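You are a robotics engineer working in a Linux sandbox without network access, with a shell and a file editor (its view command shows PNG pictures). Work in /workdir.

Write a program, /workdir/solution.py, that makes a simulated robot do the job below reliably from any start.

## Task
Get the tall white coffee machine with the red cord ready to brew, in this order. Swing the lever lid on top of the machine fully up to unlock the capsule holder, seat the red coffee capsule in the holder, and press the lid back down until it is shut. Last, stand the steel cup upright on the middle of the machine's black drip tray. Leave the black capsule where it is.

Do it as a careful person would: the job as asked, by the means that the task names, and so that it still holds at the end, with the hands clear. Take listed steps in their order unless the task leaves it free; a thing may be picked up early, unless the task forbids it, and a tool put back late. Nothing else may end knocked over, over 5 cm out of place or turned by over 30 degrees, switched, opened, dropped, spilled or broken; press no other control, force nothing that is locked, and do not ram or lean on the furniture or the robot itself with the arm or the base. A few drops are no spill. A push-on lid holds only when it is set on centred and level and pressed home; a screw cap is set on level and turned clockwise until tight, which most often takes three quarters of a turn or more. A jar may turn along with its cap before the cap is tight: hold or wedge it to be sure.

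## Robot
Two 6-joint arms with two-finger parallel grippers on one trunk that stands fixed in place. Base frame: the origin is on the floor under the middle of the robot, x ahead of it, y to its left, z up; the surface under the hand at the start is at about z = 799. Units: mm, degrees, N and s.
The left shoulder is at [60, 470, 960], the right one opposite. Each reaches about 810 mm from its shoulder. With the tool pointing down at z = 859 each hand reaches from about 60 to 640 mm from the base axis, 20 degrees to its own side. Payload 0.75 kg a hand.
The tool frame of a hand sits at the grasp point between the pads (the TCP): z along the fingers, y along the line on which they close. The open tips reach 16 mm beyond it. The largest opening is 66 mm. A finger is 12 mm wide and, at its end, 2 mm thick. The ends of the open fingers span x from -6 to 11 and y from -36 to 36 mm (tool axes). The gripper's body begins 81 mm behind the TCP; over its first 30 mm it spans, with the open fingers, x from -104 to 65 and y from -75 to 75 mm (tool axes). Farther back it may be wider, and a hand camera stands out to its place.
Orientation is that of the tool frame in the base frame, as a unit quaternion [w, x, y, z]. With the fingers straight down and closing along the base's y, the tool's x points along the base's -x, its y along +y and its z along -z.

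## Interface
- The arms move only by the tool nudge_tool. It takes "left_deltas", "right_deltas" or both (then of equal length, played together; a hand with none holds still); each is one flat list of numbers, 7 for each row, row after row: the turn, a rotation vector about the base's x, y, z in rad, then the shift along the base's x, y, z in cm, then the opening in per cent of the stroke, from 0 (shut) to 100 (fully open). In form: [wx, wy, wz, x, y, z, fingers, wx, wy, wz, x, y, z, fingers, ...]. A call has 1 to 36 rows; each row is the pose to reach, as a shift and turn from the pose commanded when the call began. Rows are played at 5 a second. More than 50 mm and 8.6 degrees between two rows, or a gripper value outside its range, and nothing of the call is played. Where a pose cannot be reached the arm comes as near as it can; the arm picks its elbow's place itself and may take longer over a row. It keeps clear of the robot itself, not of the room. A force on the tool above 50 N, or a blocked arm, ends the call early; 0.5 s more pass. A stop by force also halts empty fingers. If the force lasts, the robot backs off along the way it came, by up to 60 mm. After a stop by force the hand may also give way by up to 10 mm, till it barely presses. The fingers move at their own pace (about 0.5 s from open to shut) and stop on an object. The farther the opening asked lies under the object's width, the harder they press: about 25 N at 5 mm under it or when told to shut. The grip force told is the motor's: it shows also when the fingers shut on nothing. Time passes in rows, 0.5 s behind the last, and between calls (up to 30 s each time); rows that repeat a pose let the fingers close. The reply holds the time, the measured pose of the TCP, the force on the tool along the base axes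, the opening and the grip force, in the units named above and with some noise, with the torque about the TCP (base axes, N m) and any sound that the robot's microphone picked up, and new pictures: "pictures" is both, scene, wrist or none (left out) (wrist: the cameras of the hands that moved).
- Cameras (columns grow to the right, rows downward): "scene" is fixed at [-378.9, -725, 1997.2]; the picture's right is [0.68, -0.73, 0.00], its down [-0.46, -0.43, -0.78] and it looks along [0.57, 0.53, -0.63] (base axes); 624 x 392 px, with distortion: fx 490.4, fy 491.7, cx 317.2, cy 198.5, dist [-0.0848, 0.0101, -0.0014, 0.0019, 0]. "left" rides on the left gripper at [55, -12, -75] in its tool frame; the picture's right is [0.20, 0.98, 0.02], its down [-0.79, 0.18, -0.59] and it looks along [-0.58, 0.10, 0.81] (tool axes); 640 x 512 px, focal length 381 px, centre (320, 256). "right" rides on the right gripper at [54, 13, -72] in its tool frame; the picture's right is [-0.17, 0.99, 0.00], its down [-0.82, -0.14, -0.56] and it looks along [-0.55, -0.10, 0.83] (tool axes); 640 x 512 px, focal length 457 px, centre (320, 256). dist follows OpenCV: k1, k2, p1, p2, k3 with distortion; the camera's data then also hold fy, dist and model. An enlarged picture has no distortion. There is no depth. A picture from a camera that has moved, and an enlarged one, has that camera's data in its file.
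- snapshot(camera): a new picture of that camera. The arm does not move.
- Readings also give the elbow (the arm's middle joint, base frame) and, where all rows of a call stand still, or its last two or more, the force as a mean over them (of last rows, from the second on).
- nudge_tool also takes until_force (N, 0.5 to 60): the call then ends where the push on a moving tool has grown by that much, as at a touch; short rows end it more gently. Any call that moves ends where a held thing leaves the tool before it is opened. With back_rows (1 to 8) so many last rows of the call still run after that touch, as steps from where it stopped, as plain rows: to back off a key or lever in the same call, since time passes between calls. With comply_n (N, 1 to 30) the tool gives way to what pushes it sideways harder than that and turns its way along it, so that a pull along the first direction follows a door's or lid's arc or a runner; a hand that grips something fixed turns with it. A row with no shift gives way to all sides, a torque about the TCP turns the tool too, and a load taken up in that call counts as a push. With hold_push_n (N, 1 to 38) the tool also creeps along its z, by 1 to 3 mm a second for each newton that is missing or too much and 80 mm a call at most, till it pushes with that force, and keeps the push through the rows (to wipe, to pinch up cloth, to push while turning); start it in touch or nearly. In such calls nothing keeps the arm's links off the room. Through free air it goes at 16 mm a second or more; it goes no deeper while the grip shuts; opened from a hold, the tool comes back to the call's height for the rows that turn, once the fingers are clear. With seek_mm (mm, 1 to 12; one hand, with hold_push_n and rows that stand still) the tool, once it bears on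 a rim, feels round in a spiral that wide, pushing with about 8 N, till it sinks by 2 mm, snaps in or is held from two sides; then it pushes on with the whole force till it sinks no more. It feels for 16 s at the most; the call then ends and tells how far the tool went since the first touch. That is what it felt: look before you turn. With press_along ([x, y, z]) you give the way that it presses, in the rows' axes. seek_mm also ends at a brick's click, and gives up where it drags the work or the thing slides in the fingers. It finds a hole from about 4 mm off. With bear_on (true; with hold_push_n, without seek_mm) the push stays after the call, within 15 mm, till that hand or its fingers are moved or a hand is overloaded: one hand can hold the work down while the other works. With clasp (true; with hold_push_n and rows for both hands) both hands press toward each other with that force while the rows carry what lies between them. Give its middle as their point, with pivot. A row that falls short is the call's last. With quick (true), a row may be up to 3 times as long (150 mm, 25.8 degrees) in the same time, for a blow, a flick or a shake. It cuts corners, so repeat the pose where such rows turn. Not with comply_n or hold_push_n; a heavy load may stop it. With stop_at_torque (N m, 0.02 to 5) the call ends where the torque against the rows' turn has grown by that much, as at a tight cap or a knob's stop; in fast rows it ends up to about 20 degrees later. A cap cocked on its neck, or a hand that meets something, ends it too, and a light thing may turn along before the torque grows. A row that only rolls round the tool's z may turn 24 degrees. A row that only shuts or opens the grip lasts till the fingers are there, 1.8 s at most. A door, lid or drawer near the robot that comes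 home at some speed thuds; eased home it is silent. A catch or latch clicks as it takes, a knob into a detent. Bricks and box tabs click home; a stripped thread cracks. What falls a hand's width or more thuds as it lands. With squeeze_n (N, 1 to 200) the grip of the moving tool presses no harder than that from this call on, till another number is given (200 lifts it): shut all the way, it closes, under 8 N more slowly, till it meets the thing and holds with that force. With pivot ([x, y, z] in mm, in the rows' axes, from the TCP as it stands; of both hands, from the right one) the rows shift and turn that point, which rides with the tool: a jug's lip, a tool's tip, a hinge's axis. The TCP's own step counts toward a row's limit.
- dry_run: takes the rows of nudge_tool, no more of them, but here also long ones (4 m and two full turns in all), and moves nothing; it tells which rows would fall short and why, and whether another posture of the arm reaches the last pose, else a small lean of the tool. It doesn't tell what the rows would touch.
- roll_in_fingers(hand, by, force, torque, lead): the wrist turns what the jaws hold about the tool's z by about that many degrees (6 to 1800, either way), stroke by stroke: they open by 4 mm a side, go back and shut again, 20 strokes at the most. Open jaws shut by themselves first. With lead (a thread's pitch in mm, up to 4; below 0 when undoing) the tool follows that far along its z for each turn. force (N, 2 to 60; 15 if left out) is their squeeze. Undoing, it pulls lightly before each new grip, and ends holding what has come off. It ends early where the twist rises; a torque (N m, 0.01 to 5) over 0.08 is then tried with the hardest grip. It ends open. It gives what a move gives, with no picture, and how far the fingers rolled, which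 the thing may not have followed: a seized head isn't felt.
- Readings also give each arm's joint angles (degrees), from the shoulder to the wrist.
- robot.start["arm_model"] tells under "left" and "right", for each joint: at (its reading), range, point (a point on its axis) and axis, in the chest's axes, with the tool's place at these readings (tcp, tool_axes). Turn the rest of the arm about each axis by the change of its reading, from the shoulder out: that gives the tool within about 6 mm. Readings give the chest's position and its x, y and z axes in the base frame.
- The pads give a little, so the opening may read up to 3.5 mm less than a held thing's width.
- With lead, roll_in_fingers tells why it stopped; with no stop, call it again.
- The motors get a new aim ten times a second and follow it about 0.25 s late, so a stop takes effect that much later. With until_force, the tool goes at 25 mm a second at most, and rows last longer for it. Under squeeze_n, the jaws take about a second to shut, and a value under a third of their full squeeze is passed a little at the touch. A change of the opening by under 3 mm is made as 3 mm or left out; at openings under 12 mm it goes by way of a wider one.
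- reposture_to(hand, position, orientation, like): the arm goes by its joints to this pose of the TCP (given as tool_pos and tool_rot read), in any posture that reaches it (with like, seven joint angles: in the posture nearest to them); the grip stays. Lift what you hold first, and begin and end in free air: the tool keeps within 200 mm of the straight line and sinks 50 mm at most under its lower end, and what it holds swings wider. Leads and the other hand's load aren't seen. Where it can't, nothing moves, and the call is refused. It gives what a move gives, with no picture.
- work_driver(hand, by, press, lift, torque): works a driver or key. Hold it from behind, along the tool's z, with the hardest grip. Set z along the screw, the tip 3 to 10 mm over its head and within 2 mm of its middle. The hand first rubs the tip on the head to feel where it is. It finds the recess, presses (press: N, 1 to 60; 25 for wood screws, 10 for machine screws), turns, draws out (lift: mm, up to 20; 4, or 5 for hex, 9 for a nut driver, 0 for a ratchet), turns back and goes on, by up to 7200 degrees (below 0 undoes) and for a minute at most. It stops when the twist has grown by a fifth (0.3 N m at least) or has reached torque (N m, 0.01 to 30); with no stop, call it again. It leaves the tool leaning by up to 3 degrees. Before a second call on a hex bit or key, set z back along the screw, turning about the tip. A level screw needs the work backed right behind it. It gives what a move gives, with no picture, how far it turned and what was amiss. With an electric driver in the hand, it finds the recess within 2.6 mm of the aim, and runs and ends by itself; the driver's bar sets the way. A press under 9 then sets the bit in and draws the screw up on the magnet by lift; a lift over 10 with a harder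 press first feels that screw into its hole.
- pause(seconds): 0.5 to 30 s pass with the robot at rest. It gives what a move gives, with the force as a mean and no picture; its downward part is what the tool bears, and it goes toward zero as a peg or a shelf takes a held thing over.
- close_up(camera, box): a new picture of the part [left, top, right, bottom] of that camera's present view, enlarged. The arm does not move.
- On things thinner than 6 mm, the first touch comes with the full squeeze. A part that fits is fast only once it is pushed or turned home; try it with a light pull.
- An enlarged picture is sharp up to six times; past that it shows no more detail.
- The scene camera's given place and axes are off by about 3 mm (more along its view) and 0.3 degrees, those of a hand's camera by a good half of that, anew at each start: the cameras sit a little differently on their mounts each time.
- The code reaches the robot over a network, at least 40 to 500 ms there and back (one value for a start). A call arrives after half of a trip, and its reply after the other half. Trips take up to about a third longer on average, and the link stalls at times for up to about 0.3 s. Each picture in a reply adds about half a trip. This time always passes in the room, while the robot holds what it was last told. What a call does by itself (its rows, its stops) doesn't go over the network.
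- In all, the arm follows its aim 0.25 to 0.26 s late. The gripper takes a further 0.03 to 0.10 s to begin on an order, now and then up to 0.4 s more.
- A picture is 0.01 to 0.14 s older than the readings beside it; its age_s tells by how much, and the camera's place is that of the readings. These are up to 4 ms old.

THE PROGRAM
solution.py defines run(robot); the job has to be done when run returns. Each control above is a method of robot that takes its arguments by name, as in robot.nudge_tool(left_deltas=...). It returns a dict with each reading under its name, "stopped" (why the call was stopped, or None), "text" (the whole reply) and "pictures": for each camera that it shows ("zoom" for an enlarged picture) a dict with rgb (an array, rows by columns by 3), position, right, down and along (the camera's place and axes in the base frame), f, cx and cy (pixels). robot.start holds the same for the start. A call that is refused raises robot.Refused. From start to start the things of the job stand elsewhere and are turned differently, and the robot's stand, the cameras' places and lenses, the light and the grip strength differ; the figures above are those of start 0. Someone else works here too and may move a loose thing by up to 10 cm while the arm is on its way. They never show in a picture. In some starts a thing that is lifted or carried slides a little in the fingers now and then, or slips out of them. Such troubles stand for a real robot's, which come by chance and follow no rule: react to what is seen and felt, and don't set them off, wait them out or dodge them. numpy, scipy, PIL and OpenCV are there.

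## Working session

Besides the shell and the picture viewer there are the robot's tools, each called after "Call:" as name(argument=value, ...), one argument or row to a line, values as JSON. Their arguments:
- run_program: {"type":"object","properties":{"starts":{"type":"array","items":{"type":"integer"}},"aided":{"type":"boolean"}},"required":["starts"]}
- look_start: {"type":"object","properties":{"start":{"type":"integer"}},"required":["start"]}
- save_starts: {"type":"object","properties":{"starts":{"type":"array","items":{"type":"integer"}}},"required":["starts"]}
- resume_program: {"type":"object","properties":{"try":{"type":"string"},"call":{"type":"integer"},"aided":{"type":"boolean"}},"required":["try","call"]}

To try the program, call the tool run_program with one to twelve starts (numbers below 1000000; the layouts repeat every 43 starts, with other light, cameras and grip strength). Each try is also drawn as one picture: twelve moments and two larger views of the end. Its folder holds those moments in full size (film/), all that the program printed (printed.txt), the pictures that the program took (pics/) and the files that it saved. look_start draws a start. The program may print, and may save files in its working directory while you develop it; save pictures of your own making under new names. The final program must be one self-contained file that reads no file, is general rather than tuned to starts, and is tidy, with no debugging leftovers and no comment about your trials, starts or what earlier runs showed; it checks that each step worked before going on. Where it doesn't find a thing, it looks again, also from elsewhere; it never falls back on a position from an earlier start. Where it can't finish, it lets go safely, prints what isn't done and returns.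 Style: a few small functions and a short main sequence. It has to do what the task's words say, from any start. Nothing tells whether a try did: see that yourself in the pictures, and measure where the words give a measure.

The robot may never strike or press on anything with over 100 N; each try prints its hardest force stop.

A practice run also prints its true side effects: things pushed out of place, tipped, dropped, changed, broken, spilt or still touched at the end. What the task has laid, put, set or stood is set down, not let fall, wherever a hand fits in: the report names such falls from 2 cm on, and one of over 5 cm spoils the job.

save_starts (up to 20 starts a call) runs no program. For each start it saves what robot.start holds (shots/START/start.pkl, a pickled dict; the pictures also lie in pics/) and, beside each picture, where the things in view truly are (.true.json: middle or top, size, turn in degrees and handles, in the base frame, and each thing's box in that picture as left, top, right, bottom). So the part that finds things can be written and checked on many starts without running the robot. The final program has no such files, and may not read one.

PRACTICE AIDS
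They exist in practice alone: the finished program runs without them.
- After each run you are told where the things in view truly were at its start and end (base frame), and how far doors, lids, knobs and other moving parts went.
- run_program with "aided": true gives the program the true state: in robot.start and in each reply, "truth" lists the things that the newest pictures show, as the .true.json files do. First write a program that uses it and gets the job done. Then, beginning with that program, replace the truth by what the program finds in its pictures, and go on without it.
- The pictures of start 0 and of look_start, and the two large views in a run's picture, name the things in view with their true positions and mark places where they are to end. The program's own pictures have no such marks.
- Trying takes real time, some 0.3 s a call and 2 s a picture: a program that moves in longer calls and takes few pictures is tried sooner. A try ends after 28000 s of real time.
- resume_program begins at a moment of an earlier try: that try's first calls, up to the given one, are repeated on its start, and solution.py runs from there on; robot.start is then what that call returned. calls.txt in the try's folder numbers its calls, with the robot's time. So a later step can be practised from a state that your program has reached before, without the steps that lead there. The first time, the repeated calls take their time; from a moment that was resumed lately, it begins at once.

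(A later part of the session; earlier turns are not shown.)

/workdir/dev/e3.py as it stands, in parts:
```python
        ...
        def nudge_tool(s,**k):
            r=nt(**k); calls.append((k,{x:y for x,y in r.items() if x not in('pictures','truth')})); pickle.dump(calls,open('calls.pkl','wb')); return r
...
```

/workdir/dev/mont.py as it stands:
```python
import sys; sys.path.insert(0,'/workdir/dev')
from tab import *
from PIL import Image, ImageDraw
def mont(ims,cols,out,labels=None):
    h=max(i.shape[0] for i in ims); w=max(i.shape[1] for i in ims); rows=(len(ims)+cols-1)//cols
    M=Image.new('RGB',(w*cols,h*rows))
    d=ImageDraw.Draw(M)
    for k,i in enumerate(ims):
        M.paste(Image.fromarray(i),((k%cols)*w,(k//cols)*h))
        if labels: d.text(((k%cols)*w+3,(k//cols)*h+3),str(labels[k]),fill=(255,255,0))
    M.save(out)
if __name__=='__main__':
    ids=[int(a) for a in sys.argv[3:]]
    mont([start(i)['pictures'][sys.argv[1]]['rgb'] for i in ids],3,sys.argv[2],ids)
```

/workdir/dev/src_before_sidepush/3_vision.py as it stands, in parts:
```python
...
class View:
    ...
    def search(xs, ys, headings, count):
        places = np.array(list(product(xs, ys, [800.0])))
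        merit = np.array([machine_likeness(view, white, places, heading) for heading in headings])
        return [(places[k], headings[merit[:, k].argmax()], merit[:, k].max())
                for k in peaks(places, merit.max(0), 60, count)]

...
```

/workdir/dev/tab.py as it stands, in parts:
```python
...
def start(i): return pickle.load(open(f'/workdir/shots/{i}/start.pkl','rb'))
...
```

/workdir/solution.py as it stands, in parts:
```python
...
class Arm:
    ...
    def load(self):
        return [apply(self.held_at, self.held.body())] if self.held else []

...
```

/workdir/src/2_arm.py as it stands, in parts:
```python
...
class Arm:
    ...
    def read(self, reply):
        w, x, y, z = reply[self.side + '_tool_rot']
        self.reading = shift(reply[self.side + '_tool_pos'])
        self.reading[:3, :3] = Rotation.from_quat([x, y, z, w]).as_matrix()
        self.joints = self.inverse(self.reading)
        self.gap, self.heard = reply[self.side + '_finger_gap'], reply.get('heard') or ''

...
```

View /workdir/dev/holders054.png

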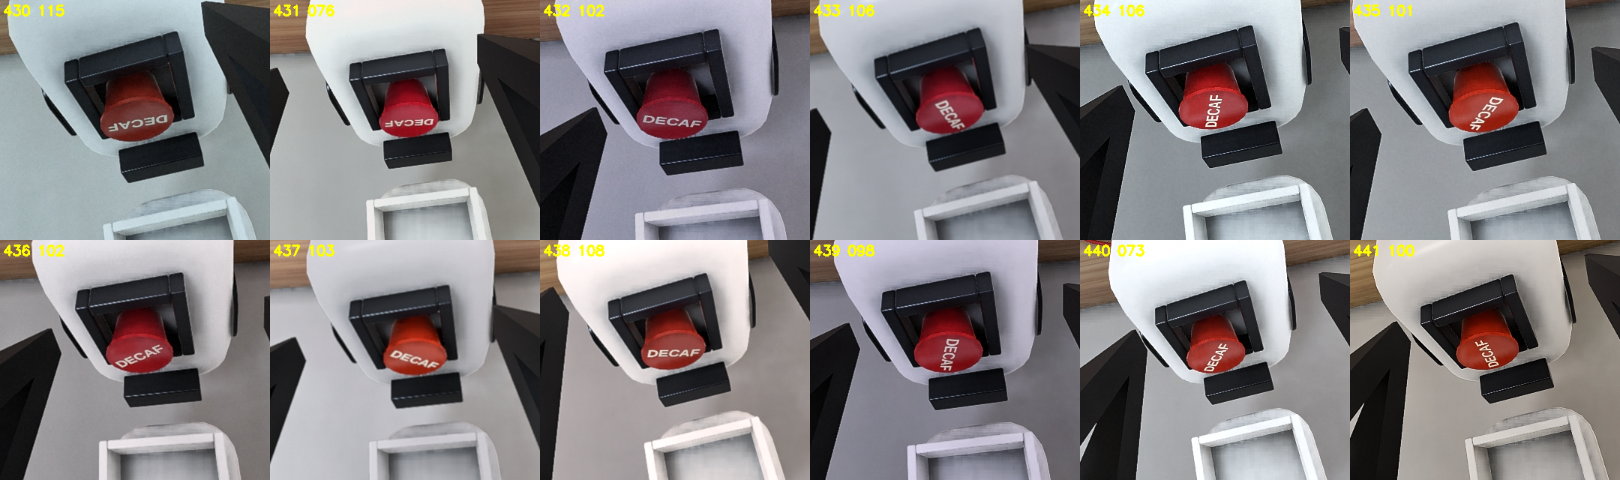

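View /workdir/runs/054_start430/film.png

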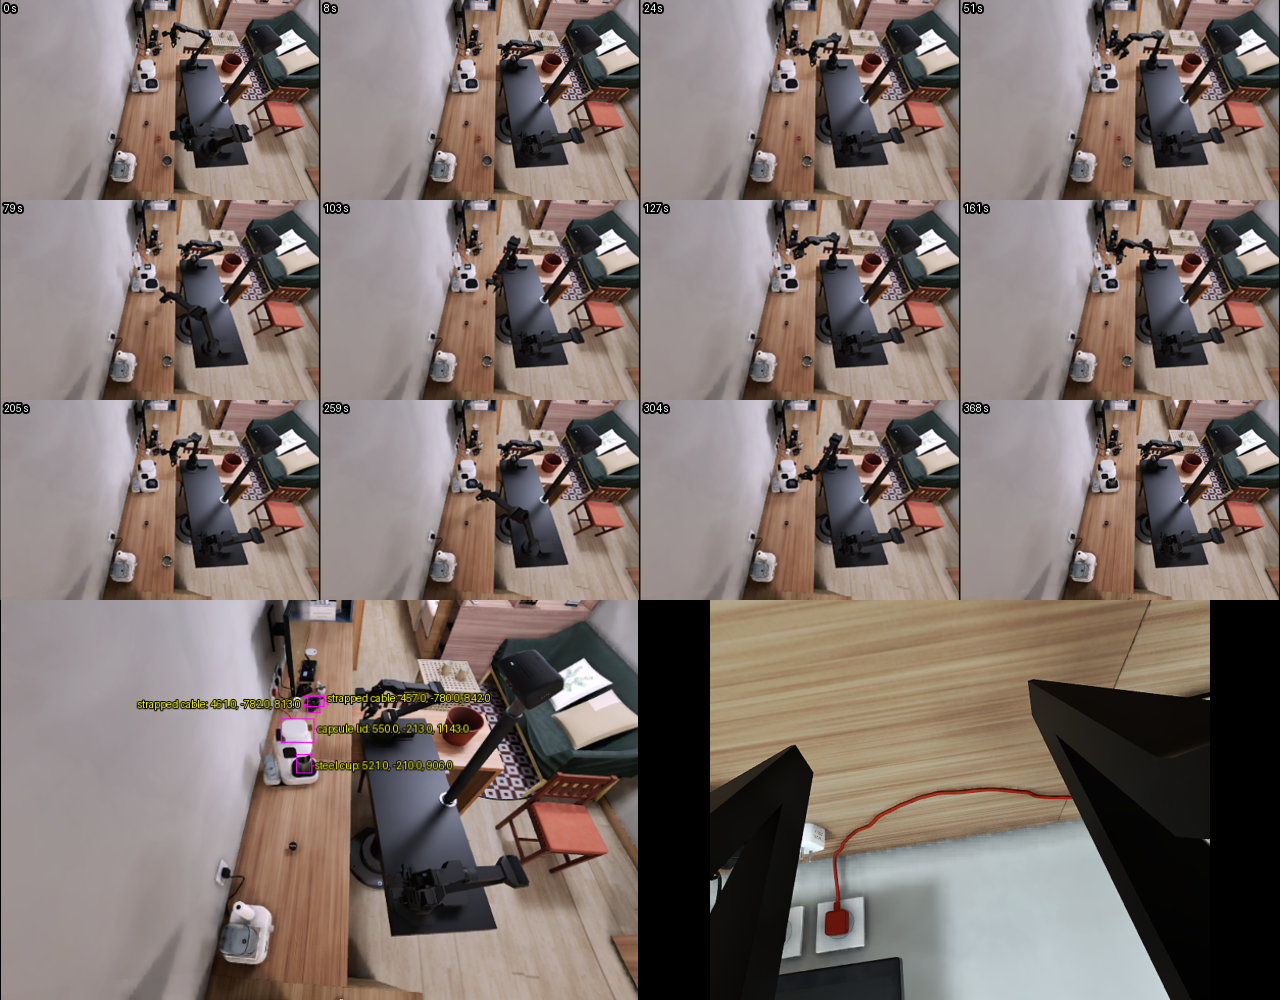

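Call:
run_program(
  starts=[442,443,444,445,446,447,448,449,450,451,452,453],
)

```text
start 442: the program ran to its end; ended at 310 s after 187 calls; force stops 0; side effects: none; picture: runs/055_start442/film.png
truly, at the start (base frame, mm): capsule lid middle [624.0, -355.0, 1136.0], turned to -0.0 degrees (shut 0.0, open 100.0); coffee capsule middle [427.0, 225.0, 806.0], turned -39.0 degrees; capsule holder top [619.0, -356.0, 1097.0], turned -84.0 degrees; steel cup middle [557.0, 364.0, 834.0], turned -60.0 degrees; coffee machine drip tray top [593.0, -359.0, 859.0], turned -84.0 degrees; long coffee key middle [554.0, -381.0, 1035.0], slid to -0.0 (shut 0.0, open 2.0); capsule coffee machine middle [669.0, -350.0, 955.0], turned -84.0 degrees; long spoon middle [389.0, 750.0, 795.0], turned 178.0 degrees
truly, at the end (base frame, mm): capsule lid middle [624.0, -355.0, 1136.0], turned to -0.0 degrees (shut 0.0, open 100.0); coffee capsule middle [619.0, -355.0, 1111.0], turned -100.0 degrees; capsule holder top [619.0, -356.0, 1097.0], turned -84.0 degrees; steel cup middle [592.0, -355.0, 901.0], turned -103.0 degrees; coffee machine drip tray top [593.0, -359.0, 859.0], turned -84.0 degrees; long coffee key middle [554.0, -381.0, 1035.0], slid to -0.0 (shut 0.0, open 2.0)
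truly, parts that move: capsule lid turns from 0 (shut) to 100 (open) degrees: -0 at the start, -0 to 100 on the way, -0 at the end; long coffee key slides from 0 (shut) to 2 (open) mm: -0 at the start, -0 to -0 on the way, -0 at the end; espresso key slides from 0 (shut) to 2 (open) mm: -0 at the start, -0 to -0 on the way, -0 at the end; humidifier mist dial turns from 0 (shut) to 120 (open) degrees: 0 at the start, 0 to 0 on the way, 0 at the end; long counter near door turns from 0 (shut) to 100 (open) degrees: 0 at the start, 0 to 0 on the way, 0 at the end
The machine is ready to brew.

start 443: the program ran to its end; ended at 234 s after 134 calls; force stops 0; side effects: none; picture: runs/055_start443/film.png
truly, at the start (base frame, mm): capsule lid middle [391.0, -838.0, 1143.0], turned to -0.0 degrees (shut 0.0, open 100.0); coffee capsule middle [549.0, -332.0, 813.0], turned 52.0 degrees; capsule holder top [386.0, -836.0, 1104.0], turned -120.0 degrees; steel cup middle [750.0, -279.0, 839.0], turned -139.0 degrees; coffee machine drip tray top [363.0, -823.0, 866.0], turned -120.0 degrees; long coffee key middle [319.0, -818.0, 1042.0], slid to -0.0 (shut 0.0, open 2.0); espresso key middle [337.0, -787.0, 1042.0], slid to -0.0 (shut 0.0, open 2.0); capsule coffee machine middle [430.0, -862.0, 961.0], turned -120.0 degrees
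truly, at the end (base frame, mm): capsule lid middle [393.0, -836.0, 1143.0], turned to -0.0 degrees (shut 0.0, open 100.0); steel cup middle [365.0, -819.0, 906.0], turned -153.0 degrees; coffee machine drip tray top [365.0, -820.0, 866.0], turned -121.0 degrees
truly, parts that move: capsule lid turns from 0 (shut) to 100 (open) degrees: -0 at the start, -0 to 100 on the way, -0 at the end; long coffee key slides from 0 (shut) to 2 (open) mm: -0 at the start, -0 to -0 on the way, -0 at the end; espresso key slides from 0 (shut) to 2 (open) mm: -0 at the start, -0 to -0 on the way, -0 at the end; humidifier mist dial turns from 0 (shut) to 120 (open) degrees: 0 at the start, 0 to 0 on the way, 0 at the end; long counter near door turns from 0 (shut) to 100 (open) degrees: 0 at the start, 0 to 0 on the way, 0 at the end; toaster browning dial turns from 0 (shut) to 250 (open) degrees: 100 at the start, 100 to 100 on the way, 100 at the end
The machine is ready to brew.

start 444: the program ran to its end; ended at 281 s after 170 calls; force stops 0; side effects: none; picture: runs/055_start444/film.png
truly, at the start (base frame, mm): capsule lid middle [564.0, -292.0, 1147.0], turned to -0.0 degrees (shut 0.0, open 100.0); coffee capsule middle [322.0, 160.0, 816.0], turned 130.0 degrees; steel cup middle [291.0, 420.0, 845.0], turned 150.0 degrees; coffee machine drip tray top [533.0, -298.0, 869.0], turned -79.0 degrees; humidifier tank middle [625.0, 550.0, 957.0], turned -87.0 degrees; humidifier mist dial middle [544.0, 491.0, 844.0], turned to 0.0 degrees (shut 0.0, open 120.0); capsule coffee machine middle [608.0, -284.0, 965.0], turned -79.0 degrees; television power key middle [648.0, -679.0, 1067.0], slid to -0.0 (shut 0.0, open 2.0); humidifier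 middle [626.0, 520.0, 927.0], turned -87.0 degrees; long spoon middle [242.0, 791.0, 805.0], turned -177.0 degrees
truly, at the end (base frame, mm): capsule lid middle [564.0, -292.0, 1147.0], turned to -0.0 degrees (shut 0.0, open 100.0); steel cup middle [528.0, -298.0, 912.0], turned 115.0 degrees; coffee machine drip tray top [533.0, -299.0, 869.0], turned -79.0 degrees; humidifier mist dial middle [544.0, 491.0, 844.0], turned to 0.0 degrees (shut 0.0, open 120.0); humidifier tank middle [625.0, 550.0, 957.0], turned -87.0 degrees; capsule coffee machine middle [609.0, -284.0, 965.0], turned -79.0 degrees
truly, parts that move: capsule lid turns from 0 (shut) to 100 (open) degrees: -0 at the start, -0 to 100 on the way, -0 at the end; humidifier mist dial turns from 0 (shut) to 120 (open) degrees: 0 at the start, 0 to 0 on the way, 0 at the end; television power key slides from 0 (shut) to 2 (open) mm: -0 at the start, -0 to -0 on the way, -0 at the end; toaster browning dial turns from 0 (shut) to 250 (open) degrees: 100 at the start, 100 to 100 on the way, 100 at the end; toaster cancel button slides from 0 (shut) to 2 (open) mm: -0 at the start, -0 to -0 on the way, -0 at the end; long coffee key slides from 0 (shut) to 2 (open) mm: -0 at the start, -0 to -0 on the way, -0 at the end; espresso key slides from 0 (shut) to 2 (open) mm: -0 at the start, -0 to -0 on the way, -0 at the end; long counter near door turns from 0 (shut) to 100 (open) degrees: 0 at the start, 0 to 0 on the way, 0 at the end
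The machine is ready to brew.

start 445: the program ran to its end; ended at 305 s after 179 calls; force stops 0; side effects: none; picture: runs/055_start445/film.png
truly, at the start (base frame, mm): capsule lid middle [555.0, -320.0, 1141.0], turned to -0.0 degrees (shut 0.0, open 100.0); coffee capsule middle [475.0, 208.0, 810.0], turned 20.0 degrees; steel cup middle [536.0, 293.0, 838.0], turned 84.0 degrees; coffee machine drip tray top [523.0, -322.0, 864.0], turned -87.0 degrees; television power key middle [584.0, -716.0, 1062.0], slid to -0.0 (shut 0.0, open 2.0); capsule coffee machine middle [600.0, -319.0, 959.0], turned -87.0 degrees
truly, at the end (base frame, mm): capsule lid middle [555.0, -321.0, 1141.0], turned to -0.0 degrees (shut 0.0, open 100.0); coffee capsule middle [550.0, -324.0, 1115.0], turned -20.0 degrees; steel cup middle [524.0, -322.0, 905.0], turned 29.0 degrees; coffee machine drip tray top [524.0, -323.0, 864.0], turned -87.0 degrees; capsule coffee machine middle [601.0, -319.0, 959.0], turned -87.0 degrees
truly, parts that move: capsule lid turns from 0 (shut) to 100 (open) degrees: -0 at the start, -0 to 100 on the way, -0 at the end; television power key slides from 0 (shut) to 2 (open) mm: -0 at the start, -0 to -0 on the way, -0 at the end; espresso key slides from 0 (shut) to 2 (open) mm: -0 at the start, -0 to -0 on the way, -0 at the end; long coffee key slides from 0 (shut) to 2 (open) mm: -0 at the start, -0 to -0 on the way, -0 at the end; humidifier mist dial turns from 0 (shut) to 120 (open) degrees: 0 at the start, 0 to 0 on the way, 0 at the end
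The machine is ready to brew.

start 446: the program ran to its end; ended at 333 s after 192 calls; force stops 0; side effects: none; picture: runs/055_start446/film.png
truly, at the start (base frame, mm): capsule lid middle [552.0, -319.0, 1145.0], turned to -0.0 degrees (shut 0.0, open 100.0); coffee capsule middle [384.0, 146.0, 814.0], turned -116.0 degrees; steel cup middle [355.0, 382.0, 843.0], turned -2.0 degrees; coffee machine drip tray top [521.0, -321.0, 868.0], turned -86.0 degrees; capsule coffee machine middle [598.0, -316.0, 963.0], turned -86.0 degrees
truly, at the end (base frame, mm): capsule lid middle [552.0, -319.0, 1145.0], turned to -0.0 degrees (shut 0.0, open 100.0); steel cup middle [519.0, -319.0, 910.0], turned -31.0 degrees; long coffee key middle [482.0, -343.0, 1044.0], slid to -0.0 (shut 0.0, open 2.0); capsule coffee machine middle [598.0, -317.0, 963.0], turned -86.0 degrees
truly, parts that move: capsule lid turns from 0 (shut) to 100 (open) degrees: -0 at the start, -0 to 100 on the way, -0 at the end; long coffee key slides from 0 (shut) to 2 (open) mm: -0 at the start, -0 to -0 on the way, -0 at the end; espresso key slides from 0 (shut) to 2 (open) mm: -0 at the start, -0 to -0 on the way, -0 at the end; humidifier mist dial turns from 0 (shut) to 120 (open) degrees: 0 at the start, 0 to 0 on the way, 0 at the end
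Trying to stand the cup on the tray: the steel cup does not stand where it was expected
The machine is ready to brew.

start 447: the program ran to its end; ended at 290 s after 157 calls; force stops 0; side effects: none; picture: runs/055_start447/film.png
truly, at the start (base frame, mm): capsule lid middle [514.0, -369.0, 1149.0], turned to -0.0 degrees (shut 0.0, open 100.0); coffee capsule middle [329.0, 181.0, 819.0], turned -132.0 degrees; steel cup middle [436.0, 218.0, 844.0], turned -123.0 degrees; coffee machine drip tray top [483.0, -370.0, 872.0], turned -89.0 degrees; capsule coffee machine middle [560.0, -368.0, 967.0], turned -89.0 degrees; long spoon middle [378.0, 753.0, 807.0], turned 173.0 degrees; coffee machine tank middle [660.0, -366.0, 945.0], turned -89.0 degrees
truly, at the end (base frame, mm): capsule lid middle [515.0, -369.0, 1149.0], turned to -0.0 degrees (shut 0.0, open 100.0); steel cup middle [487.0, -370.0, 911.0], turned -145.0 degrees; coffee machine drip tray top [483.0, -371.0, 872.0], turned -89.0 degrees; long coffee key middle [443.0, -390.0, 1048.0], slid to -0.0 (shut 0.0, open 2.0); capsule coffee machine middle [560.0, -369.0, 967.0], turned -89.0 degrees
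truly, parts that move: capsule lid turns from 0 (shut) to 100 (open) degrees: -0 at the start, -0 to 100 on the way, -0 at the end; long coffee key slides from 0 (shut) to 2 (open) mm: -0 at the start, -0 to -0 on the way, -0 at the end; espresso key slides from 0 (shut) to 2 (open) mm: -0 at the start, -0 to -0 on the way, -0 at the end; toaster browning dial turns from 0 (shut) to 250 (open) degrees: 100 at the start, 100 to 100 on the way, 100 at the end; humidifier mist dial turns from 0 (shut) to 120 (open) degrees: 0 at the start, 0 to 0 on the way, 0 at the end; long counter near door turns from 0 (shut) to 100 (open) degrees: 0 at the start, 0 to 0 on the way, 0 at the end
The machine is ready to brew.

start 448: the program ran to its end; ended at 588 s after 374 calls; force stops 0; side effects: steel cup tipped; steel cup was dropped, not set down; picture: runs/055_start448/film.png
truly, at the start (base frame, mm): capsule lid middle [594.0, -287.0, 1144.0], turned to -0.0 degrees (shut 0.0, open 100.0); coffee capsule middle [481.0, 186.0, 814.0], turned 175.0 degrees; steel cup middle [447.0, 300.0, 838.0], turned 25.0 degrees; coffee machine drip tray top [563.0, -290.0, 867.0], turned -85.0 degrees; long coffee key middle [524.0, -311.0, 1043.0], slid to -0.0 (shut 0.0, open 2.0); espresso key middle [521.0, -275.0, 1043.0], slid to -0.0 (shut 0.0, open 2.0); television power key middle [637.0, -681.0, 1065.0], slid to -0.0 (shut 0.0, open 2.0); capsule coffee machine middle [639.0, -283.0, 962.0], turned -85.0 degrees
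truly, at the end (base frame, mm): capsule lid middle [594.0, -286.0, 1144.0], turned to -0.0 degrees (shut 0.0, open 100.0); steel cup middle [450.0, -13.0, 829.0], turned 170.0 degrees; coffee machine drip tray top [563.0, -289.0, 867.0], turned -85.0 degrees; long coffee key middle [524.0, -311.0, 1043.0], slid to -0.0 (shut 0.0, open 2.0); espresso key middle [521.0, -275.0, 1043.0], slid to -0.0 (shut 0.0, open 2.0); long spoon middle [388.0, 824.0, 802.0], turned 177.0 degrees
truly, parts that move: capsule lid turns from 0 (shut) to 100 (open) degrees: -0 at the start, -0 to 100 on the way, -0 at the end; long coffee key slides from 0 (shut) to 2 (open) mm: -0 at the start, -0 to -0 on the way, -0 at the end; espresso key slides from 0 (shut) to 2 (open) mm: -0 at the start, -0 to -0 on the way, -0 at the end; television power key slides from 0 (shut) to 2 (open) mm: -0 at the start, -0 to -0 on the way, -0 at the end; humidifier mist dial turns from 0 (shut) to 120 (open) degrees: 0 at the start, 0 to 0 on the way, 0 at the end; long counter near door turns from 0 (shut) to 100 (open) degrees: 0 at the start, 0 to 0 on the way, 0 at the end; long counter far door turns from 0 (shut) to 100 (open) degrees: 0 at the start, 0 to 0 on the way, 0 at the end
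Trying to stand the cup on the tray: the steel cup does not stand where it was expected
Trying to stand the cup on the tray: the right arm was stopped: stopped in row 10 (right hand): the held thing left the tool; the commanded pose is now the measured one
Trying to stand the cup on the tray: the right arm was stopped: stopped in row 7 (right hand): the held thing left the tool; the commanded pose is now the measured one
Trying to stand the cup on the tray: the steel cup does not stand where it was expected
Trying to stand the cup on the tray: the steel cup does not stand where it was expected
Trying to stand the cup on the tray: the steel cup does not stand where it was expected
Not done: stand the cup on the tray

start 449: the program ran to its end; ended at 364 s after 191 calls; force stops 0; side effects: none; picture: runs/055_start449/film.png
truly, at the start (base frame, mm): capsule lid middle [533.0, -330.0, 1153.0], turned to -0.0 degrees (shut 0.0, open 100.0); coffee capsule middle [397.0, 221.0, 822.0], turned 136.0 degrees; capsule holder top [529.0, -331.0, 1114.0], turned -85.0 degrees; steel cup middle [322.0, 264.0, 851.0], turned 110.0 degrees; coffee machine drip tray top [502.0, -333.0, 876.0], turned -85.0 degrees; capsule coffee machine middle [579.0, -326.0, 971.0], turned -85.0 degrees; humidifier mist dial middle [589.0, 451.0, 851.0], turned to 0.0 degrees (shut 0.0, open 120.0); humidifier tank middle [675.0, 502.0, 964.0], turned -93.0 degrees; long spoon middle [318.0, 779.0, 811.0], turned 177.0 degrees
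truly, at the end (base frame, mm): capsule lid middle [533.0, -330.0, 1153.0], turned to -0.0 degrees (shut 0.0, open 100.0); coffee capsule middle [530.0, -332.0, 1127.0], turned 64.0 degrees; capsule holder top [529.0, -331.0, 1114.0], turned -85.0 degrees; steel cup middle [500.0, -330.0, 918.0], turned 89.0 degrees; coffee machine drip tray top [502.0, -333.0, 876.0], turned -85.0 degrees; long coffee key middle [463.0, -355.0, 1052.0], slid to -0.0 (shut 0.0, open 2.0); capsule coffee machine middle [579.0, -326.0, 971.0], turned -85.0 degrees
truly, parts that move: capsule lid turns from 0 (shut) to 100 (open) degrees: -0 at the start, -0 to 100 on the way, -0 at the end; humidifier mist dial turns from 0 (shut) to 120 (open) degrees: 0 at the start, 0 to 0 on the way, 0 at the end; espresso key slides from 0 (shut) to 2 (open) mm: -0 at the start, -0 to -0 on the way, -0 at the end; long coffee key slides from 0 (shut) to 2 (open) mm: -0 at the start, -0 to -0 on the way, -0 at the end; toaster browning dial turns from 0 (shut) to 250 (open) degrees: 100 at the start, 100 to 100 on the way, 100 at the end
The machine is ready to brew.

start 450: the program ran to its end; ended at 246 s after 132 calls; force stops 0; side effects: none; picture: runs/055_start450/film.png
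truly, at the start (base frame, mm): capsule lid middle [371.0, -852.0, 1142.0], turned to -0.0 degrees (shut 0.0, open 100.0); coffee capsule middle [626.0, -444.0, 812.0], turned -112.0 degrees; capsule holder top [367.0, -849.0, 1103.0], turned -127.0 degrees; steel cup middle [543.0, -342.0, 836.0], turned 97.0 degrees; coffee machine drip tray top [346.0, -833.0, 865.0], turned -127.0 degrees; long coffee key middle [303.0, -823.0, 1041.0], slid to -0.0 (shut 0.0, open 2.0); espresso key middle [325.0, -794.0, 1041.0], slid to -0.0 (shut 0.0, open 2.0); capsule coffee machine middle [407.0, -880.0, 960.0], turned -127.0 degrees
truly, at the end (base frame, mm): capsule lid middle [372.0, -851.0, 1142.0], turned to -0.0 degrees (shut 0.0, open 100.0); coffee capsule middle [369.0, -851.0, 1117.0], turned -167.0 degrees; steel cup middle [345.0, -831.0, 903.0], turned 49.0 degrees; coffee machine drip tray top [346.0, -833.0, 865.0], turned -127.0 degrees
truly, parts that move: capsule lid turns from 0 (shut) to 100 (open) degrees: -0 at the start, -0 to 100 on the way, -0 at the end; long coffee key slides from 0 (shut) to 2 (open) mm: -0 at the start, -0 to -0 on the way, -0 at the end; espresso key slides from 0 (shut) to 2 (open) mm: -0 at the start, -0 to -0 on the way, -0 at the end; humidifier mist dial turns from 0 (shut) to 120 (open) degrees: 0 at the start, 0 to 0 on the way, 0 at the end; long counter near door turns from 0 (shut) to 100 (open) degrees: 0 at the start, 0 to 0 on the way, 0 at the end; long counter far door turns from 0 (shut) to 100 (open) degrees: 0 at the start, 0 to 0 on the way, 0 at the end
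The machine is ready to brew.

start 451: the program ran to its end; ended at 313 s after 155 calls; force stops 0; side effects: none; picture: runs/055_start451/film.png
truly, at the start (base frame, mm): capsule lid middle [442.0, -764.0, 1144.0], turned to -0.0 degrees (shut 0.0, open 100.0); coffee capsule middle [699.0, -302.0, 813.0], turned -106.0 degrees; steel cup middle [725.0, -214.0, 840.0], turned -51.0 degrees; coffee machine drip tray top [415.0, -748.0, 867.0], turned -121.0 degrees; long coffee key middle [370.0, -743.0, 1043.0], slid to -0.0 (shut 0.0, open 2.0); espresso key middle [389.0, -712.0, 1043.0], slid to -0.0 (shut 0.0, open 2.0); capsule coffee machine middle [481.0, -787.0, 962.0], turned -121.0 degrees
truly, at the end (base frame, mm): capsule lid middle [442.0, -764.0, 1144.0], turned to -0.0 degrees (shut 0.0, open 100.0); steel cup middle [412.0, -749.0, 907.0], turned -135.0 degrees; coffee machine drip tray top [414.0, -749.0, 867.0], turned -120.0 degrees; capsule coffee machine middle [481.0, -788.0, 962.0], turned -120.0 degrees
truly, parts that move: capsule lid turns from 0 (shut) to 100 (open) degrees: -0 at the start, -0 to 100 on the way, -0 at the end; long coffee key slides from 0 (shut) to 2 (open) mm: -0 at the start, -0 to -0 on the way, -0 at the end; espresso key slides from 0 (shut) to 2 (open) mm: -0 at the start, -0 to -0 on the way, -0 at the end; humidifier mist dial turns from 0 (shut) to 120 (open) degrees: 0 at the start, 0 to 0 on the way, 0 at the end; long counter near door turns from 0 (shut) to 100 (open) degrees: 0 at the start, 0 to 0 on the way, 0 at the end; long counter far door turns from 0 (shut) to 100 (open) degrees: 0 at the start, 0 to 0 on the way, 0 at the end
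Trying to stand the cup on the tray: the right arm was stopped: stopped in row 6 (right hand): the held thing left the tool; the commanded pose is now the measured one
The machine is ready to brew.

start 452: the program ran to its end; ended at 244 s after 133 calls; force stops 0; side effects: none; picture: runs/055_start452/film.png
truly, at the start (base frame, mm): capsule lid middle [456.0, -807.0, 1143.0], turned to -0.0 degrees (shut 0.0, open 100.0); coffee capsule middle [690.0, -340.0, 812.0], turned -88.0 degrees; capsule holder top [452.0, -805.0, 1104.0], turned -121.0 degrees; steel cup middle [665.0, -201.0, 838.0], turned 58.0 degrees; coffee machine drip tray top [428.0, -791.0, 866.0], turned -121.0 degrees; long coffee key middle [384.0, -786.0, 1042.0], slid to -0.0 (shut 0.0, open 2.0); espresso key middle [403.0, -755.0, 1042.0], slid to -0.0 (shut 0.0, open 2.0); capsule coffee machine middle [494.0, -831.0, 961.0], turned -121.0 degrees
truly, at the end (base frame, mm): capsule lid middle [455.0, -807.0, 1143.0], turned to -0.0 degrees (shut 0.0, open 100.0); coffee capsule middle [452.0, -805.0, 1117.0], turned -130.0 degrees; steel cup middle [428.0, -790.0, 905.0], turned 0.0 degrees; coffee machine drip tray top [428.0, -791.0, 866.0], turned -121.0 degrees
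truly, parts that move: capsule lid turns from 0 (shut) to 100 (open) degrees: -0 at the start, -0 to 100 on the way, -0 at the end; long coffee key slides from 0 (shut) to 2 (open) mm: -0 at the start, -0 to -0 on the way, -0 at the end; espresso key slides from 0 (shut) to 2 (open) mm: -0 at the start, -0 to -0 on the way, -0 at the end; humidifier mist dial turns from 0 (shut) to 120 (open) degrees: 0 at the start, 0 to 0 on the way, 0 at the end; long counter near door turns from 0 (shut) to 100 (open) degrees: 0 at the start, 0 to 0 on the way, 0 at the end; long counter far door turns from 0 (shut) to 100 (open) degrees: 0 at the start, 0 to 0 on the way, 0 at the end
The machine is ready to brew.

start 453: the program ran to its end; ended at 352 s after 178 calls; force stops 0; side effects: none; picture: runs/055_start453/film.png
truly, at the start (base frame, mm): capsule lid middle [555.0, -289.0, 1142.0], turned to -0.0 degrees (shut 0.0, open 100.0); coffee capsule middle [290.0, 308.0, 812.0], turned -75.0 degrees; steel cup middle [441.0, 324.0, 838.0], turned 6.0 degrees; coffee machine drip tray top [524.0, -294.0, 865.0], turned -81.0 degrees; espresso key middle [481.0, -283.0, 1041.0], slid to -0.0 (shut 0.0, open 2.0); capsule coffee machine middle [600.0, -282.0, 961.0], turned -81.0 degrees; humidifier mist dial middle [556.0, 494.0, 840.0], turned to 0.0 degrees (shut 0.0, open 120.0); humidifier tank middle [639.0, 551.0, 953.0], turned -89.0 degrees
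truly, at the end (base frame, mm): capsule lid middle [555.0, -288.0, 1142.0], turned to -0.0 degrees (shut 0.0, open 100.0); steel cup middle [523.0, -291.0, 905.0], turned -24.0 degrees; coffee machine drip tray top [524.0, -294.0, 865.0], turned -81.0 degrees; long coffee key middle [487.0, -318.0, 1041.0], slid to -0.0 (shut 0.0, open 2.0); espresso key middle [481.0, -282.0, 1041.0], slid to -0.0 (shut 0.0, open 2.0); humidifier mist dial middle [556.0, 494.0, 840.0], turned to 0.0 degrees (shut 0.0, open 120.0); toaster browning dial middle [390.0, 805.0, 836.0], turned to 100.0 degrees (shut 0.0, open 250.0); capsule coffee machine middle [600.0, -282.0, 961.0], turned -81.0 degrees
truly, parts that move: capsule lid turns from 0 (shut) to 100 (open) degrees: -0 at the start, -0 to 100 on the way, -0 at the end; espresso key slides from 0 (shut) to 2 (open) mm: -0 at the start, -0 to -0 on the way, -0 at the end; humidifier mist dial turns from 0 (shut) to 120 (open) degrees: 0 at the start, 0 to 0 on the way, 0 at the end; toaster browning dial turns from 0 (shut) to 250 (open) degrees: 100 at the start, 100 to 100 on the way, 100 at the end; long coffee key slides from 0 (shut) to 2 (open) mm: -0 at the start, -0 to -0 on the way, -0 at the end; long counter near door turns from 0 (shut) to 100 (open) degrees: 0 at the start, 0 to 0 on the way, 0 at the end; long counter far door turns from 0 (shut) to 100 (open) degrees: 0 at the start, 0 to 0 on the way, 0 at the end
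The machine is ready to brew.
```

View /workdir/runs/055_start448/film.png

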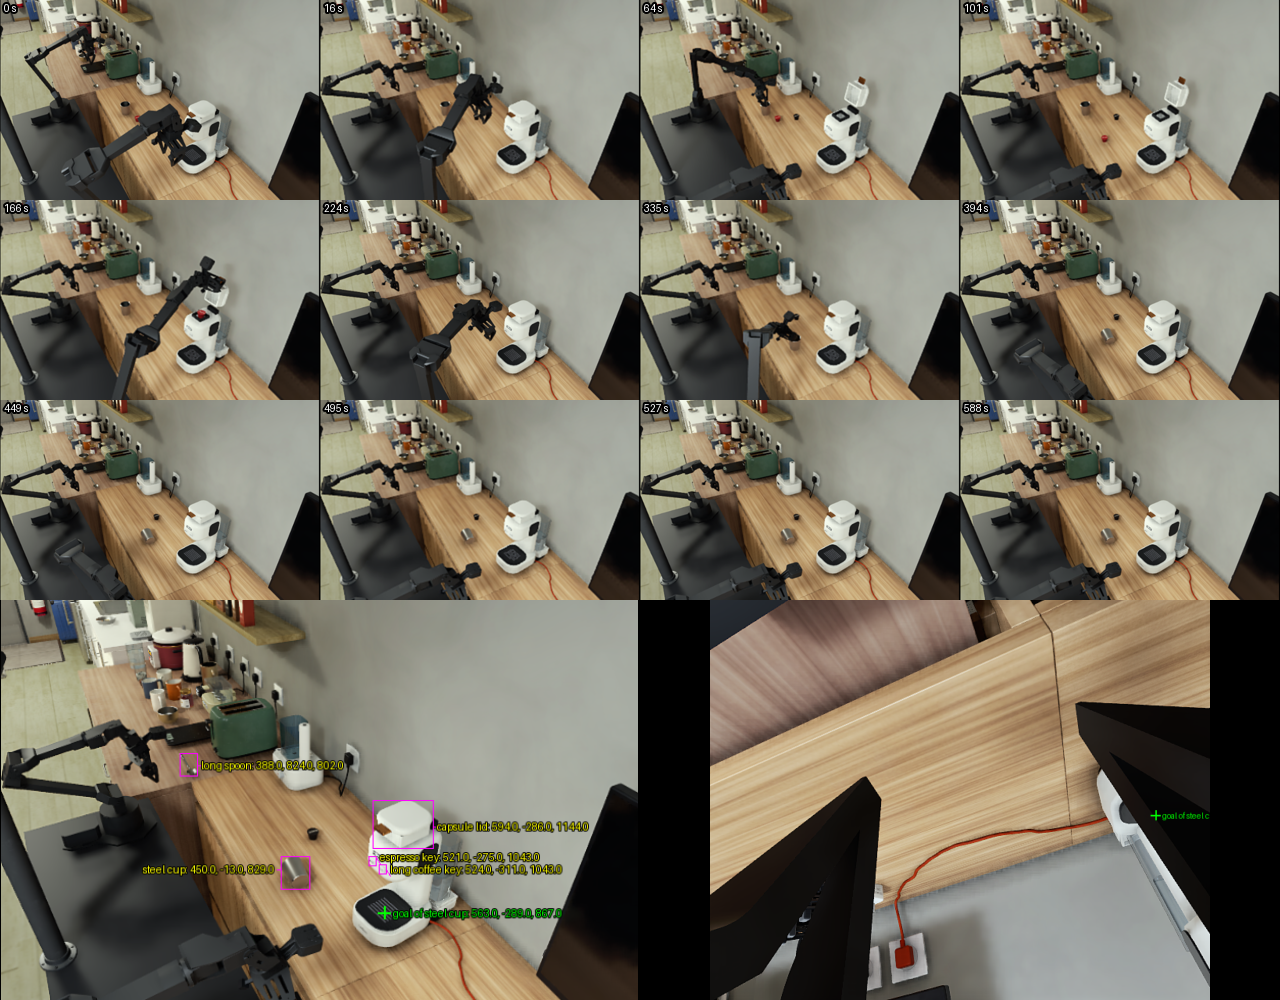

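```bash
cd /workdir && cp solution.py dev/final_055.py; sed -n 150,235p runs/055_start448/calls.txt | awk '{printf "%s:%s:%s ", $1,$2,substr($4,1,2)}'; echo; python3 - <<'E'
import json,glob
for f in sorted(glob.glob('runs/055_start448/pics/*.json')):
    n=int(f.split('/')[-1][:3])
    if 160<=n<=250:
        j=json.load(open(f)); print(f.split('/')[-1][:-5], [round(v) for v in j.get('position',[])] if 'right' in f.split('/')[-1] else '', end='; ')
E
cat dev/mkreplay.py; cat dev/mf.py
```

```text
150:268.6:nu 151:269.7:nu 152:271.9:nu 153:275.1:nu 154:279.9:nu 155:284.9:nu 156:286.1:pa 157:286.4:sn 158:289.8:nu 159:291.0:pa 160:291.4:sn 161:293.1:nu 162:295.3:nu 163:299.4:nu 164:301.4:nu 165:302.7:pa 166:303.0:sn 167:306.5:nu 168:311.1:nu 169:312.2:nu 170:315.8:nu 171:317.1:pa 172:317.4:sn 173:318.0:sn 174:318.6:cl 175:322.3:nu 176:323.3:nu 177:324.6:pa 178:324.8:sn 179:327.9:nu 180:328.8:nu 181:329.8:nu 182:331.0:pa 183:331.3:sn 184:333.0:nu 185:335.2:nu 186:336.1:nu 187:337.2:nu 188:341.4:nu 189:343.4:nu 190:344.6:pa 191:344.9:sn 192:348.4:nu 193:350.7:nu 194:354.8:nu 195:358.4:nu 196:359.7:pa 197:360.0:sn 198:360.6:sn 199:361.2:cl 200:361.8:cl 201:362.2:cl 202:362.7:cl 203:363.2:cl 204:363.7:cl 205:364.1:cl 206:368.0:nu 207:368.3:sn 208:368.9:cl 209:369.4:cl 210:369.9:cl 211:370.4:cl 212:370.9:cl 213:371.4:cl 214:371.9:cl 215:376.5:nu 216:376.8:sn 217:377.5:cl 218:378.0:cl 219:378.5:cl 220:379.0:cl 221:379.5:cl 222:380.0:cl 223:380.5:cl 224:385.3:nu 225:385.6:sn 226:386.3:cl 227:386.8:cl 228:387.3:cl 229:387.8:cl 230:388.3:cl 231:388.8:cl 232:389.3:cl 233:394.0:nu 234:394.3:sn 235:395.0:cl 
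161_left ; 164_left ; 171_left ; 176_left ; 189_right [235, -57, 960]; 193_right [321, -30, 914]; 199_right [358, -14, 907]; 206_right [339, -264, 1106]; 207_scene ; 208_zoom ; 212_right [245, -103, 949]; 217_right [333, -85, 913]; 226_right [370, -72, 900]; 233_right [339, -263, 1105]; 234_scene ; 235_zoom ; 236_zoom ; 237_zoom ; 238_zoom ; 239_zoom ; 240_zoom ; 241_zoom ; 243_scene ; 244_zoom ; 245_zoom ; 246_zoom ; 247_zoom ; 248_zoom ; 249_zoom ; 250_zoom ; """mkreplay.py RUN FROM TO: solution.py that replays calls FROM+1..TO, printing the cup's truth"""
import sys,pickle
run,a,b=sys.argv[1],int(sys.argv[2]),int(sys.argv[3])
calls=pickle.load(open(f'/workdir/runs/{run}/calls.pkl','rb'))
lines=[l.split() for l in open(f'/workdir/runs/{run}/calls.txt') if l[0].isdigit()]
it=iter(calls); out=[]
for l in lines:
    if l[3] in('nudge_tool','pause'):
        c=next(it)
        while c[0]!=l[3]: c=next(it)
        if a<int(l[0])<=b: out.append((int(l[0]),c[0],c[1]))
open('/workdir/solution.py','w').write(f'''CALLS={out!r}
def run(robot):
    for n,name,k in CALLS:
        if name=='nudge_tool': k['pictures']='wrist'
        r=getattr(robot,name)(**k)
        for t in r.get('truth') or []:
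            if t['name']=={sys.argv[4] if len(sys.argv)>4 else 'steel cup'!r} and name=='nudge_tool': print(n,r['right_tool_pos'],r['right_finger_gap'],t['centre'],t.get('tilt'),r.get('heard'))
''')
import sys; sys.path.insert(0,'/workdir/dev')
from mont import *
out=sys.argv[1]; cols=int(sys.argv[2]); fs=sys.argv[3:]
mont([np.array(Image.open(f).convert('RGB')) for f in fs],cols,out,[ '/'.join(f.split('/')[-3:]) for f in fs])
```

```bash
cd /workdir && python3 dev/mf.py dev/m448.png 2 runs/055_start448/pics/199_right.png runs/055_start448/pics/226_right.png && cat > solution.py <<'E'
import numpy as np
def run(robot):
    def show(tag, r):
        c=[t for t in r.get('truth') or [] if t['name']=='steel cup']
        print(tag, r['right_finger_gap'], r['right_finger_force'], c and (np.round(np.subtract(c[0]['centre'], r['right_tool_pos'])).tolist(), c[0]['centre'][2], c[0].get('tilt')), (r['stopped'] or '')[:60])
    still=[0,0,0,0,0,0,0]
    for k in range(3): show('still', robot.nudge_tool(right_deltas=still*15, pictures='wrist'))
    for k in range(2):
        show('shake', robot.nudge_tool(right_deltas=([0,0,0,0,0,1.0,0]*2+still*2)*4, pictures='wrist'))
    show('25N', robot.nudge_tool(right_deltas=still*5, squeeze_n=25, pictures='wrist'))
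    show('25N', robot.nudge_tool(right_deltas=still*15, pictures='wrist'))
E
```

```text
(no output)
```

Call:
resume_program(
  try="055_start448",
  call=191,
  aided=true,
)

```text
start 448: the program ran to its end; ended at 371 s after 7 calls; force stops 0; side effects: steel cup is still touched; picture: runs/056_start448/film.png
truly, at the start (base frame, mm): capsule lid middle [594.0, -287.0, 1144.0], turned to -0.0 degrees (shut 0.0, open 100.0); coffee capsule middle [481.0, 186.0, 814.0], turned 175.0 degrees; steel cup middle [447.0, 300.0, 838.0], turned 25.0 degrees; coffee machine drip tray top [563.0, -290.0, 867.0], turned -85.0 degrees; long coffee key middle [524.0, -311.0, 1043.0], slid to -0.0 (shut 0.0, open 2.0); espresso key middle [521.0, -275.0, 1043.0], slid to -0.0 (shut 0.0, open 2.0); television power key middle [637.0, -681.0, 1065.0], slid to -0.0 (shut 0.0, open 2.0); capsule coffee machine middle [639.0, -283.0, 962.0], turned -85.0 degrees
truly, at the end (base frame, mm): capsule lid middle [594.0, -286.0, 1144.0], turned to -0.0 degrees (shut 0.0, open 100.0); coffee capsule middle [592.0, -287.0, 1119.0], turned 112.0 degrees; steel cup middle [467.0, -80.0, 871.0], turned 32.0 degrees; coffee machine drip tray top [563.0, -289.0, 867.0], turned -85.0 degrees; coffee capsule middle [596.0, 141.0, 814.0], turned 177.0 degrees; espresso key middle [521.0, -275.0, 1043.0], slid to -0.0 (shut 0.0, open 2.0); capsule coffee machine middle [639.0, -283.0, 962.0], turned -85.0 degrees; long coffee key middle [524.0, -311.0, 1043.0], slid to -0.0 (shut 0.0, open 2.0); coffee machine tank middle [739.0, -275.0, 940.0], turned -85.0 degrees; long spoon middle [388.0, 824.0, 802.0], turned 177.0 degrees
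truly, parts that move: capsule lid turns from 0 (shut) to 100 (open) degrees: -0 at the start, -0 to 100 on the way, -0 at the end; long coffee key slides from 0 (shut) to 2 (open) mm: -0 at the start, -0 to -0 on the way, -0 at the end; espresso key slides from 0 (shut) to 2 (open) mm: -0 at the start, -0 to -0 on the way, -0 at the end; television power key slides from 0 (shut) to 2 (open) mm: -0 at the start, -0 to -0 on the way, -0 at the end; humidifier mist dial turns from 0 (shut) to 120 (open) degrees: 0 at the start, 0 to 0 on the way, 0 at the end; long counter near door turns from 0 (shut) to 100 (open) degrees: 0 at the start, 0 to 0 on the way, 0 at the end; long counter far door turns from 0 (shut) to 100 (open) degrees: 0 at the start, 0 to 0 on the way, 0 at the end
still 7.1 20.1 ([2.0, -27.0, -34.0], 855.0, 2) 
still 6.8 19.9 ([2.0, -27.0, -34.0], 855.0, 2) 
still 6.8 20.6 ([2.0, -27.0, -34.0], 855.0, 2) 
shake 6.8 19.7 ([3.0, -26.0, -35.0], 869.0, 3) 
shake 6.8 19.4 ([3.0, -27.0, -34.0], 870.0, 3) 
25N 6.5 29.5 ([4.0, -26.0, -34.0], 871.0, 4) 
25N 6.5 29.6 ([4.0, -26.0, -34.0], 871.0, 4)
```

```bash
cd /workdir && cp dev/final_055.py solution.py
```

```text
(no output)
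```

View /workdir/dev/m448.png

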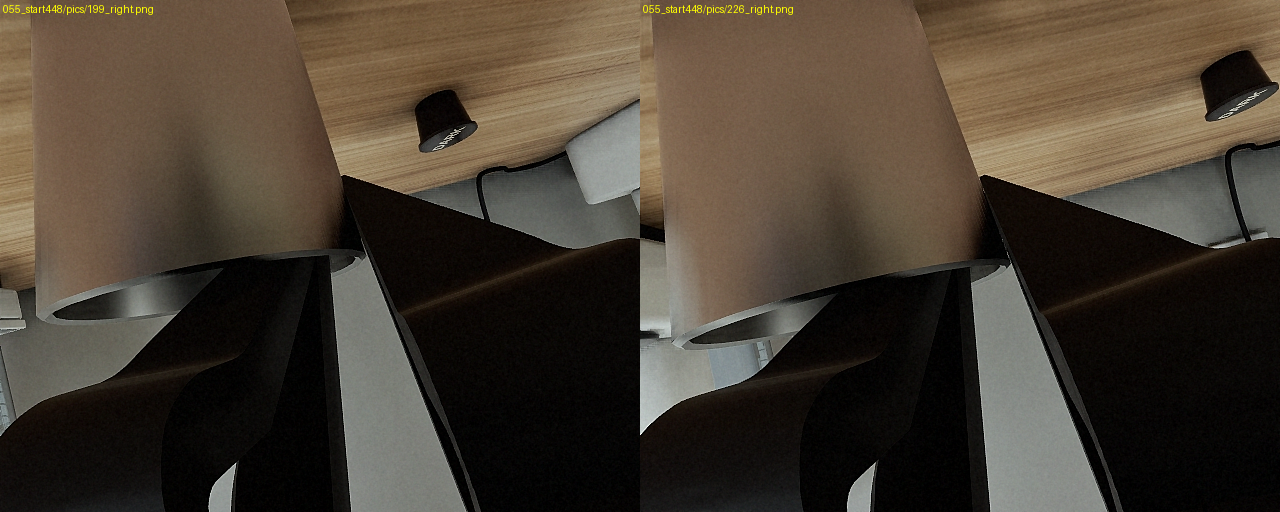

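```bash
cd /workdir && python3 - <<'E'
import glob,re
for d in sorted(glob.glob('runs/04[13]_*'))+['runs/034_start358','runs/033_start310']:
    L=open(d+'/log.txt').read().split('\n'); out=[]
    for i,l in enumerate(L):
        if re.search(r'\d+ (handover|VIA)',l):
            h=[x for x in L[:i] if ' hold ' in x][-1]; gap=float(h.split()[2])
            z0=float(re.search(r'\[\S+ \S+ ([\d.]+)',[x for x in L[:i] if ' mv ' in x][-2]).group(1))
            tr=re.search(r'\((\d+, \d+)\)',L[i+1]); zs=[]
            for x in L[i+2:i+5]:
                if ' mv ' not in x: break
                zs.append(round(float(re.search(r'\[\S+ \S+ ([\d.]+)',x).group(1))-z0))
            out.append(('cup' if gap<22 else 'cap')+l.split()[1][0]+(tr.group(1).replace(', ','') if tr else '?')+str(zs[:-1] if 'VIA' in l and len(zs)>1 else zs).replace(' ',''))
    print(d[-3:],*out)
E
sed -n '/def shortfall/,/def reach/p' src/4_things.py | grep -v '#D'
```

```text
363 cuph10[51,28] caph00[29] capV22[89,93] cupV00[27]
368 caph00[29] capV00[27] cuph00[28] cupV00[32]
369 capV00[27] cupV01[60,29]
370 caph00[30] capV00[28] cuph00[28] cupV00[28]
371 caph00[31] capV01[58,29] cuph01[59,26] cupV00[28]
372 caph00[30] capV00[29] cuph02[96,28] cupV00[28]
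373 caph00[29] capV01[60,32] cuph00[30] cupV00[29]
374 caph00[31] capV01[58,28] cuph00[28] cupV02[95,30]
375 capV00[28] cupV10[54,28]
376 caph00[30] capV00[29] cuph11[51,60,26] cupV00[28]
377 caph00[29] capV00[30] cuph11[50,60,29] cupV00[29]
378 caph00[29] capV00[29] cuph00[28] cupV00[27]
379 caph00[31] capV00[29] cuph00[31] cupV00[30]
380 caph00[35] capV00[26] cuph00[29] cupV00[28]
381 capV10[49,26] cupV00[28]
382 caph00[31] capV00[29] cuph10[54,32] cupV00[29]
383 capV00[29] cupV01[59,31]
384 caph00[32] capV00[27] cuph00[32] cupV00[28]
386 capV11[49,55] cupV00[29]
387 caph00[31] capV01[59,32] cuph01[59,33] cupV00[30]
388 capV00[29] cuph01[59,29] cupV00[29]
389 caph00[31] capV00[28] cuph00[28] cupV00[29]
390 caph00[29] capV01[59,29] cuph00[32] cupV00[30]
391 caph00[33] capV01[56,26] cuph00[31] cupV00[29]
358 capV00[29] cuph00[29] cupV00[] cupV00[30]
310 caph00[32] capV00[30] cuph00[] cuph01[59,26] cupV00[30]
    def shortfall(self, arm, route):
        """By how much a route of joint angles comes too near to things, or takes a load off the counter."""
        poses = np.array([arm.at(at) for a, b in zip(route, route[1:]) for at in np.linspace(a, b, 14)])
        rooms = np.array([self.hand_room(arm, pose, arm.gap, arm.held, arm.load) for pose in poses])
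        wanted = [min(30, *(rooms[end] - 2 + distance(pose, poses[end]) / 15 for end in (0, -1))) for pose in poses]
        lack = max(wanted - rooms)
        if arm.held:
            depths = apply(np.linalg.inv(self.machine), poses[:, :3, 3])[:, 0]
            lack = max(lack, (min(depths[0], depths[-1], -230) - depths.min()) / 10 - 1)
        return lack

    def travel(self, arm, joints):
        """Swings the arm to these joints, raising it and drawing it in as far as it takes to pass everything."""
        routes = []
        for out, back in sorted(product(range(len(DETOURS)), repeat=2), key=sum):
            stops = [arm.drawn_in(end, *DETOURS[k]) for end, k in ((arm.joints, out), (joints, back)) if k]
            routes.append([arm.joints, *stops, joints])
        route, _ = best_match(((route, -self.shortfall(arm, route)) for route in routes), 0)
        for stop in route[1:]:
            if np.abs(stop - arm.joints).max() > 2:
                arm.swing(stop)

    def reach(self, arm, pose):
```

```bash
cd /workdir && cat > solution.py <<'E'
def run(robot):
    print(robot.start['right_tool_pos'], robot.start.get('heard'), [(t['centre'], t.get('tilt')) for t in robot.snapshot(camera='scene').get('truth') if t['name']=='steel cup'])
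E
python3 -c "
import json,numpy as np
j=json.load(open('/workdir/runs/055_start448/pics/226_right.json')); A=np.array([j['right'],j['down'],j['along']]); T=np.array([[-0.17,0.99,0],[-0.82,-0.14,-0.56],[-0.55,-0.10,0.83]]); R=A.T@T; print('tcp after lift ~', np.round(np.array(j['position'])-R@[54,13,-72]))"
```

```text
tcp after lift ~ [461. -64. 895.]
```

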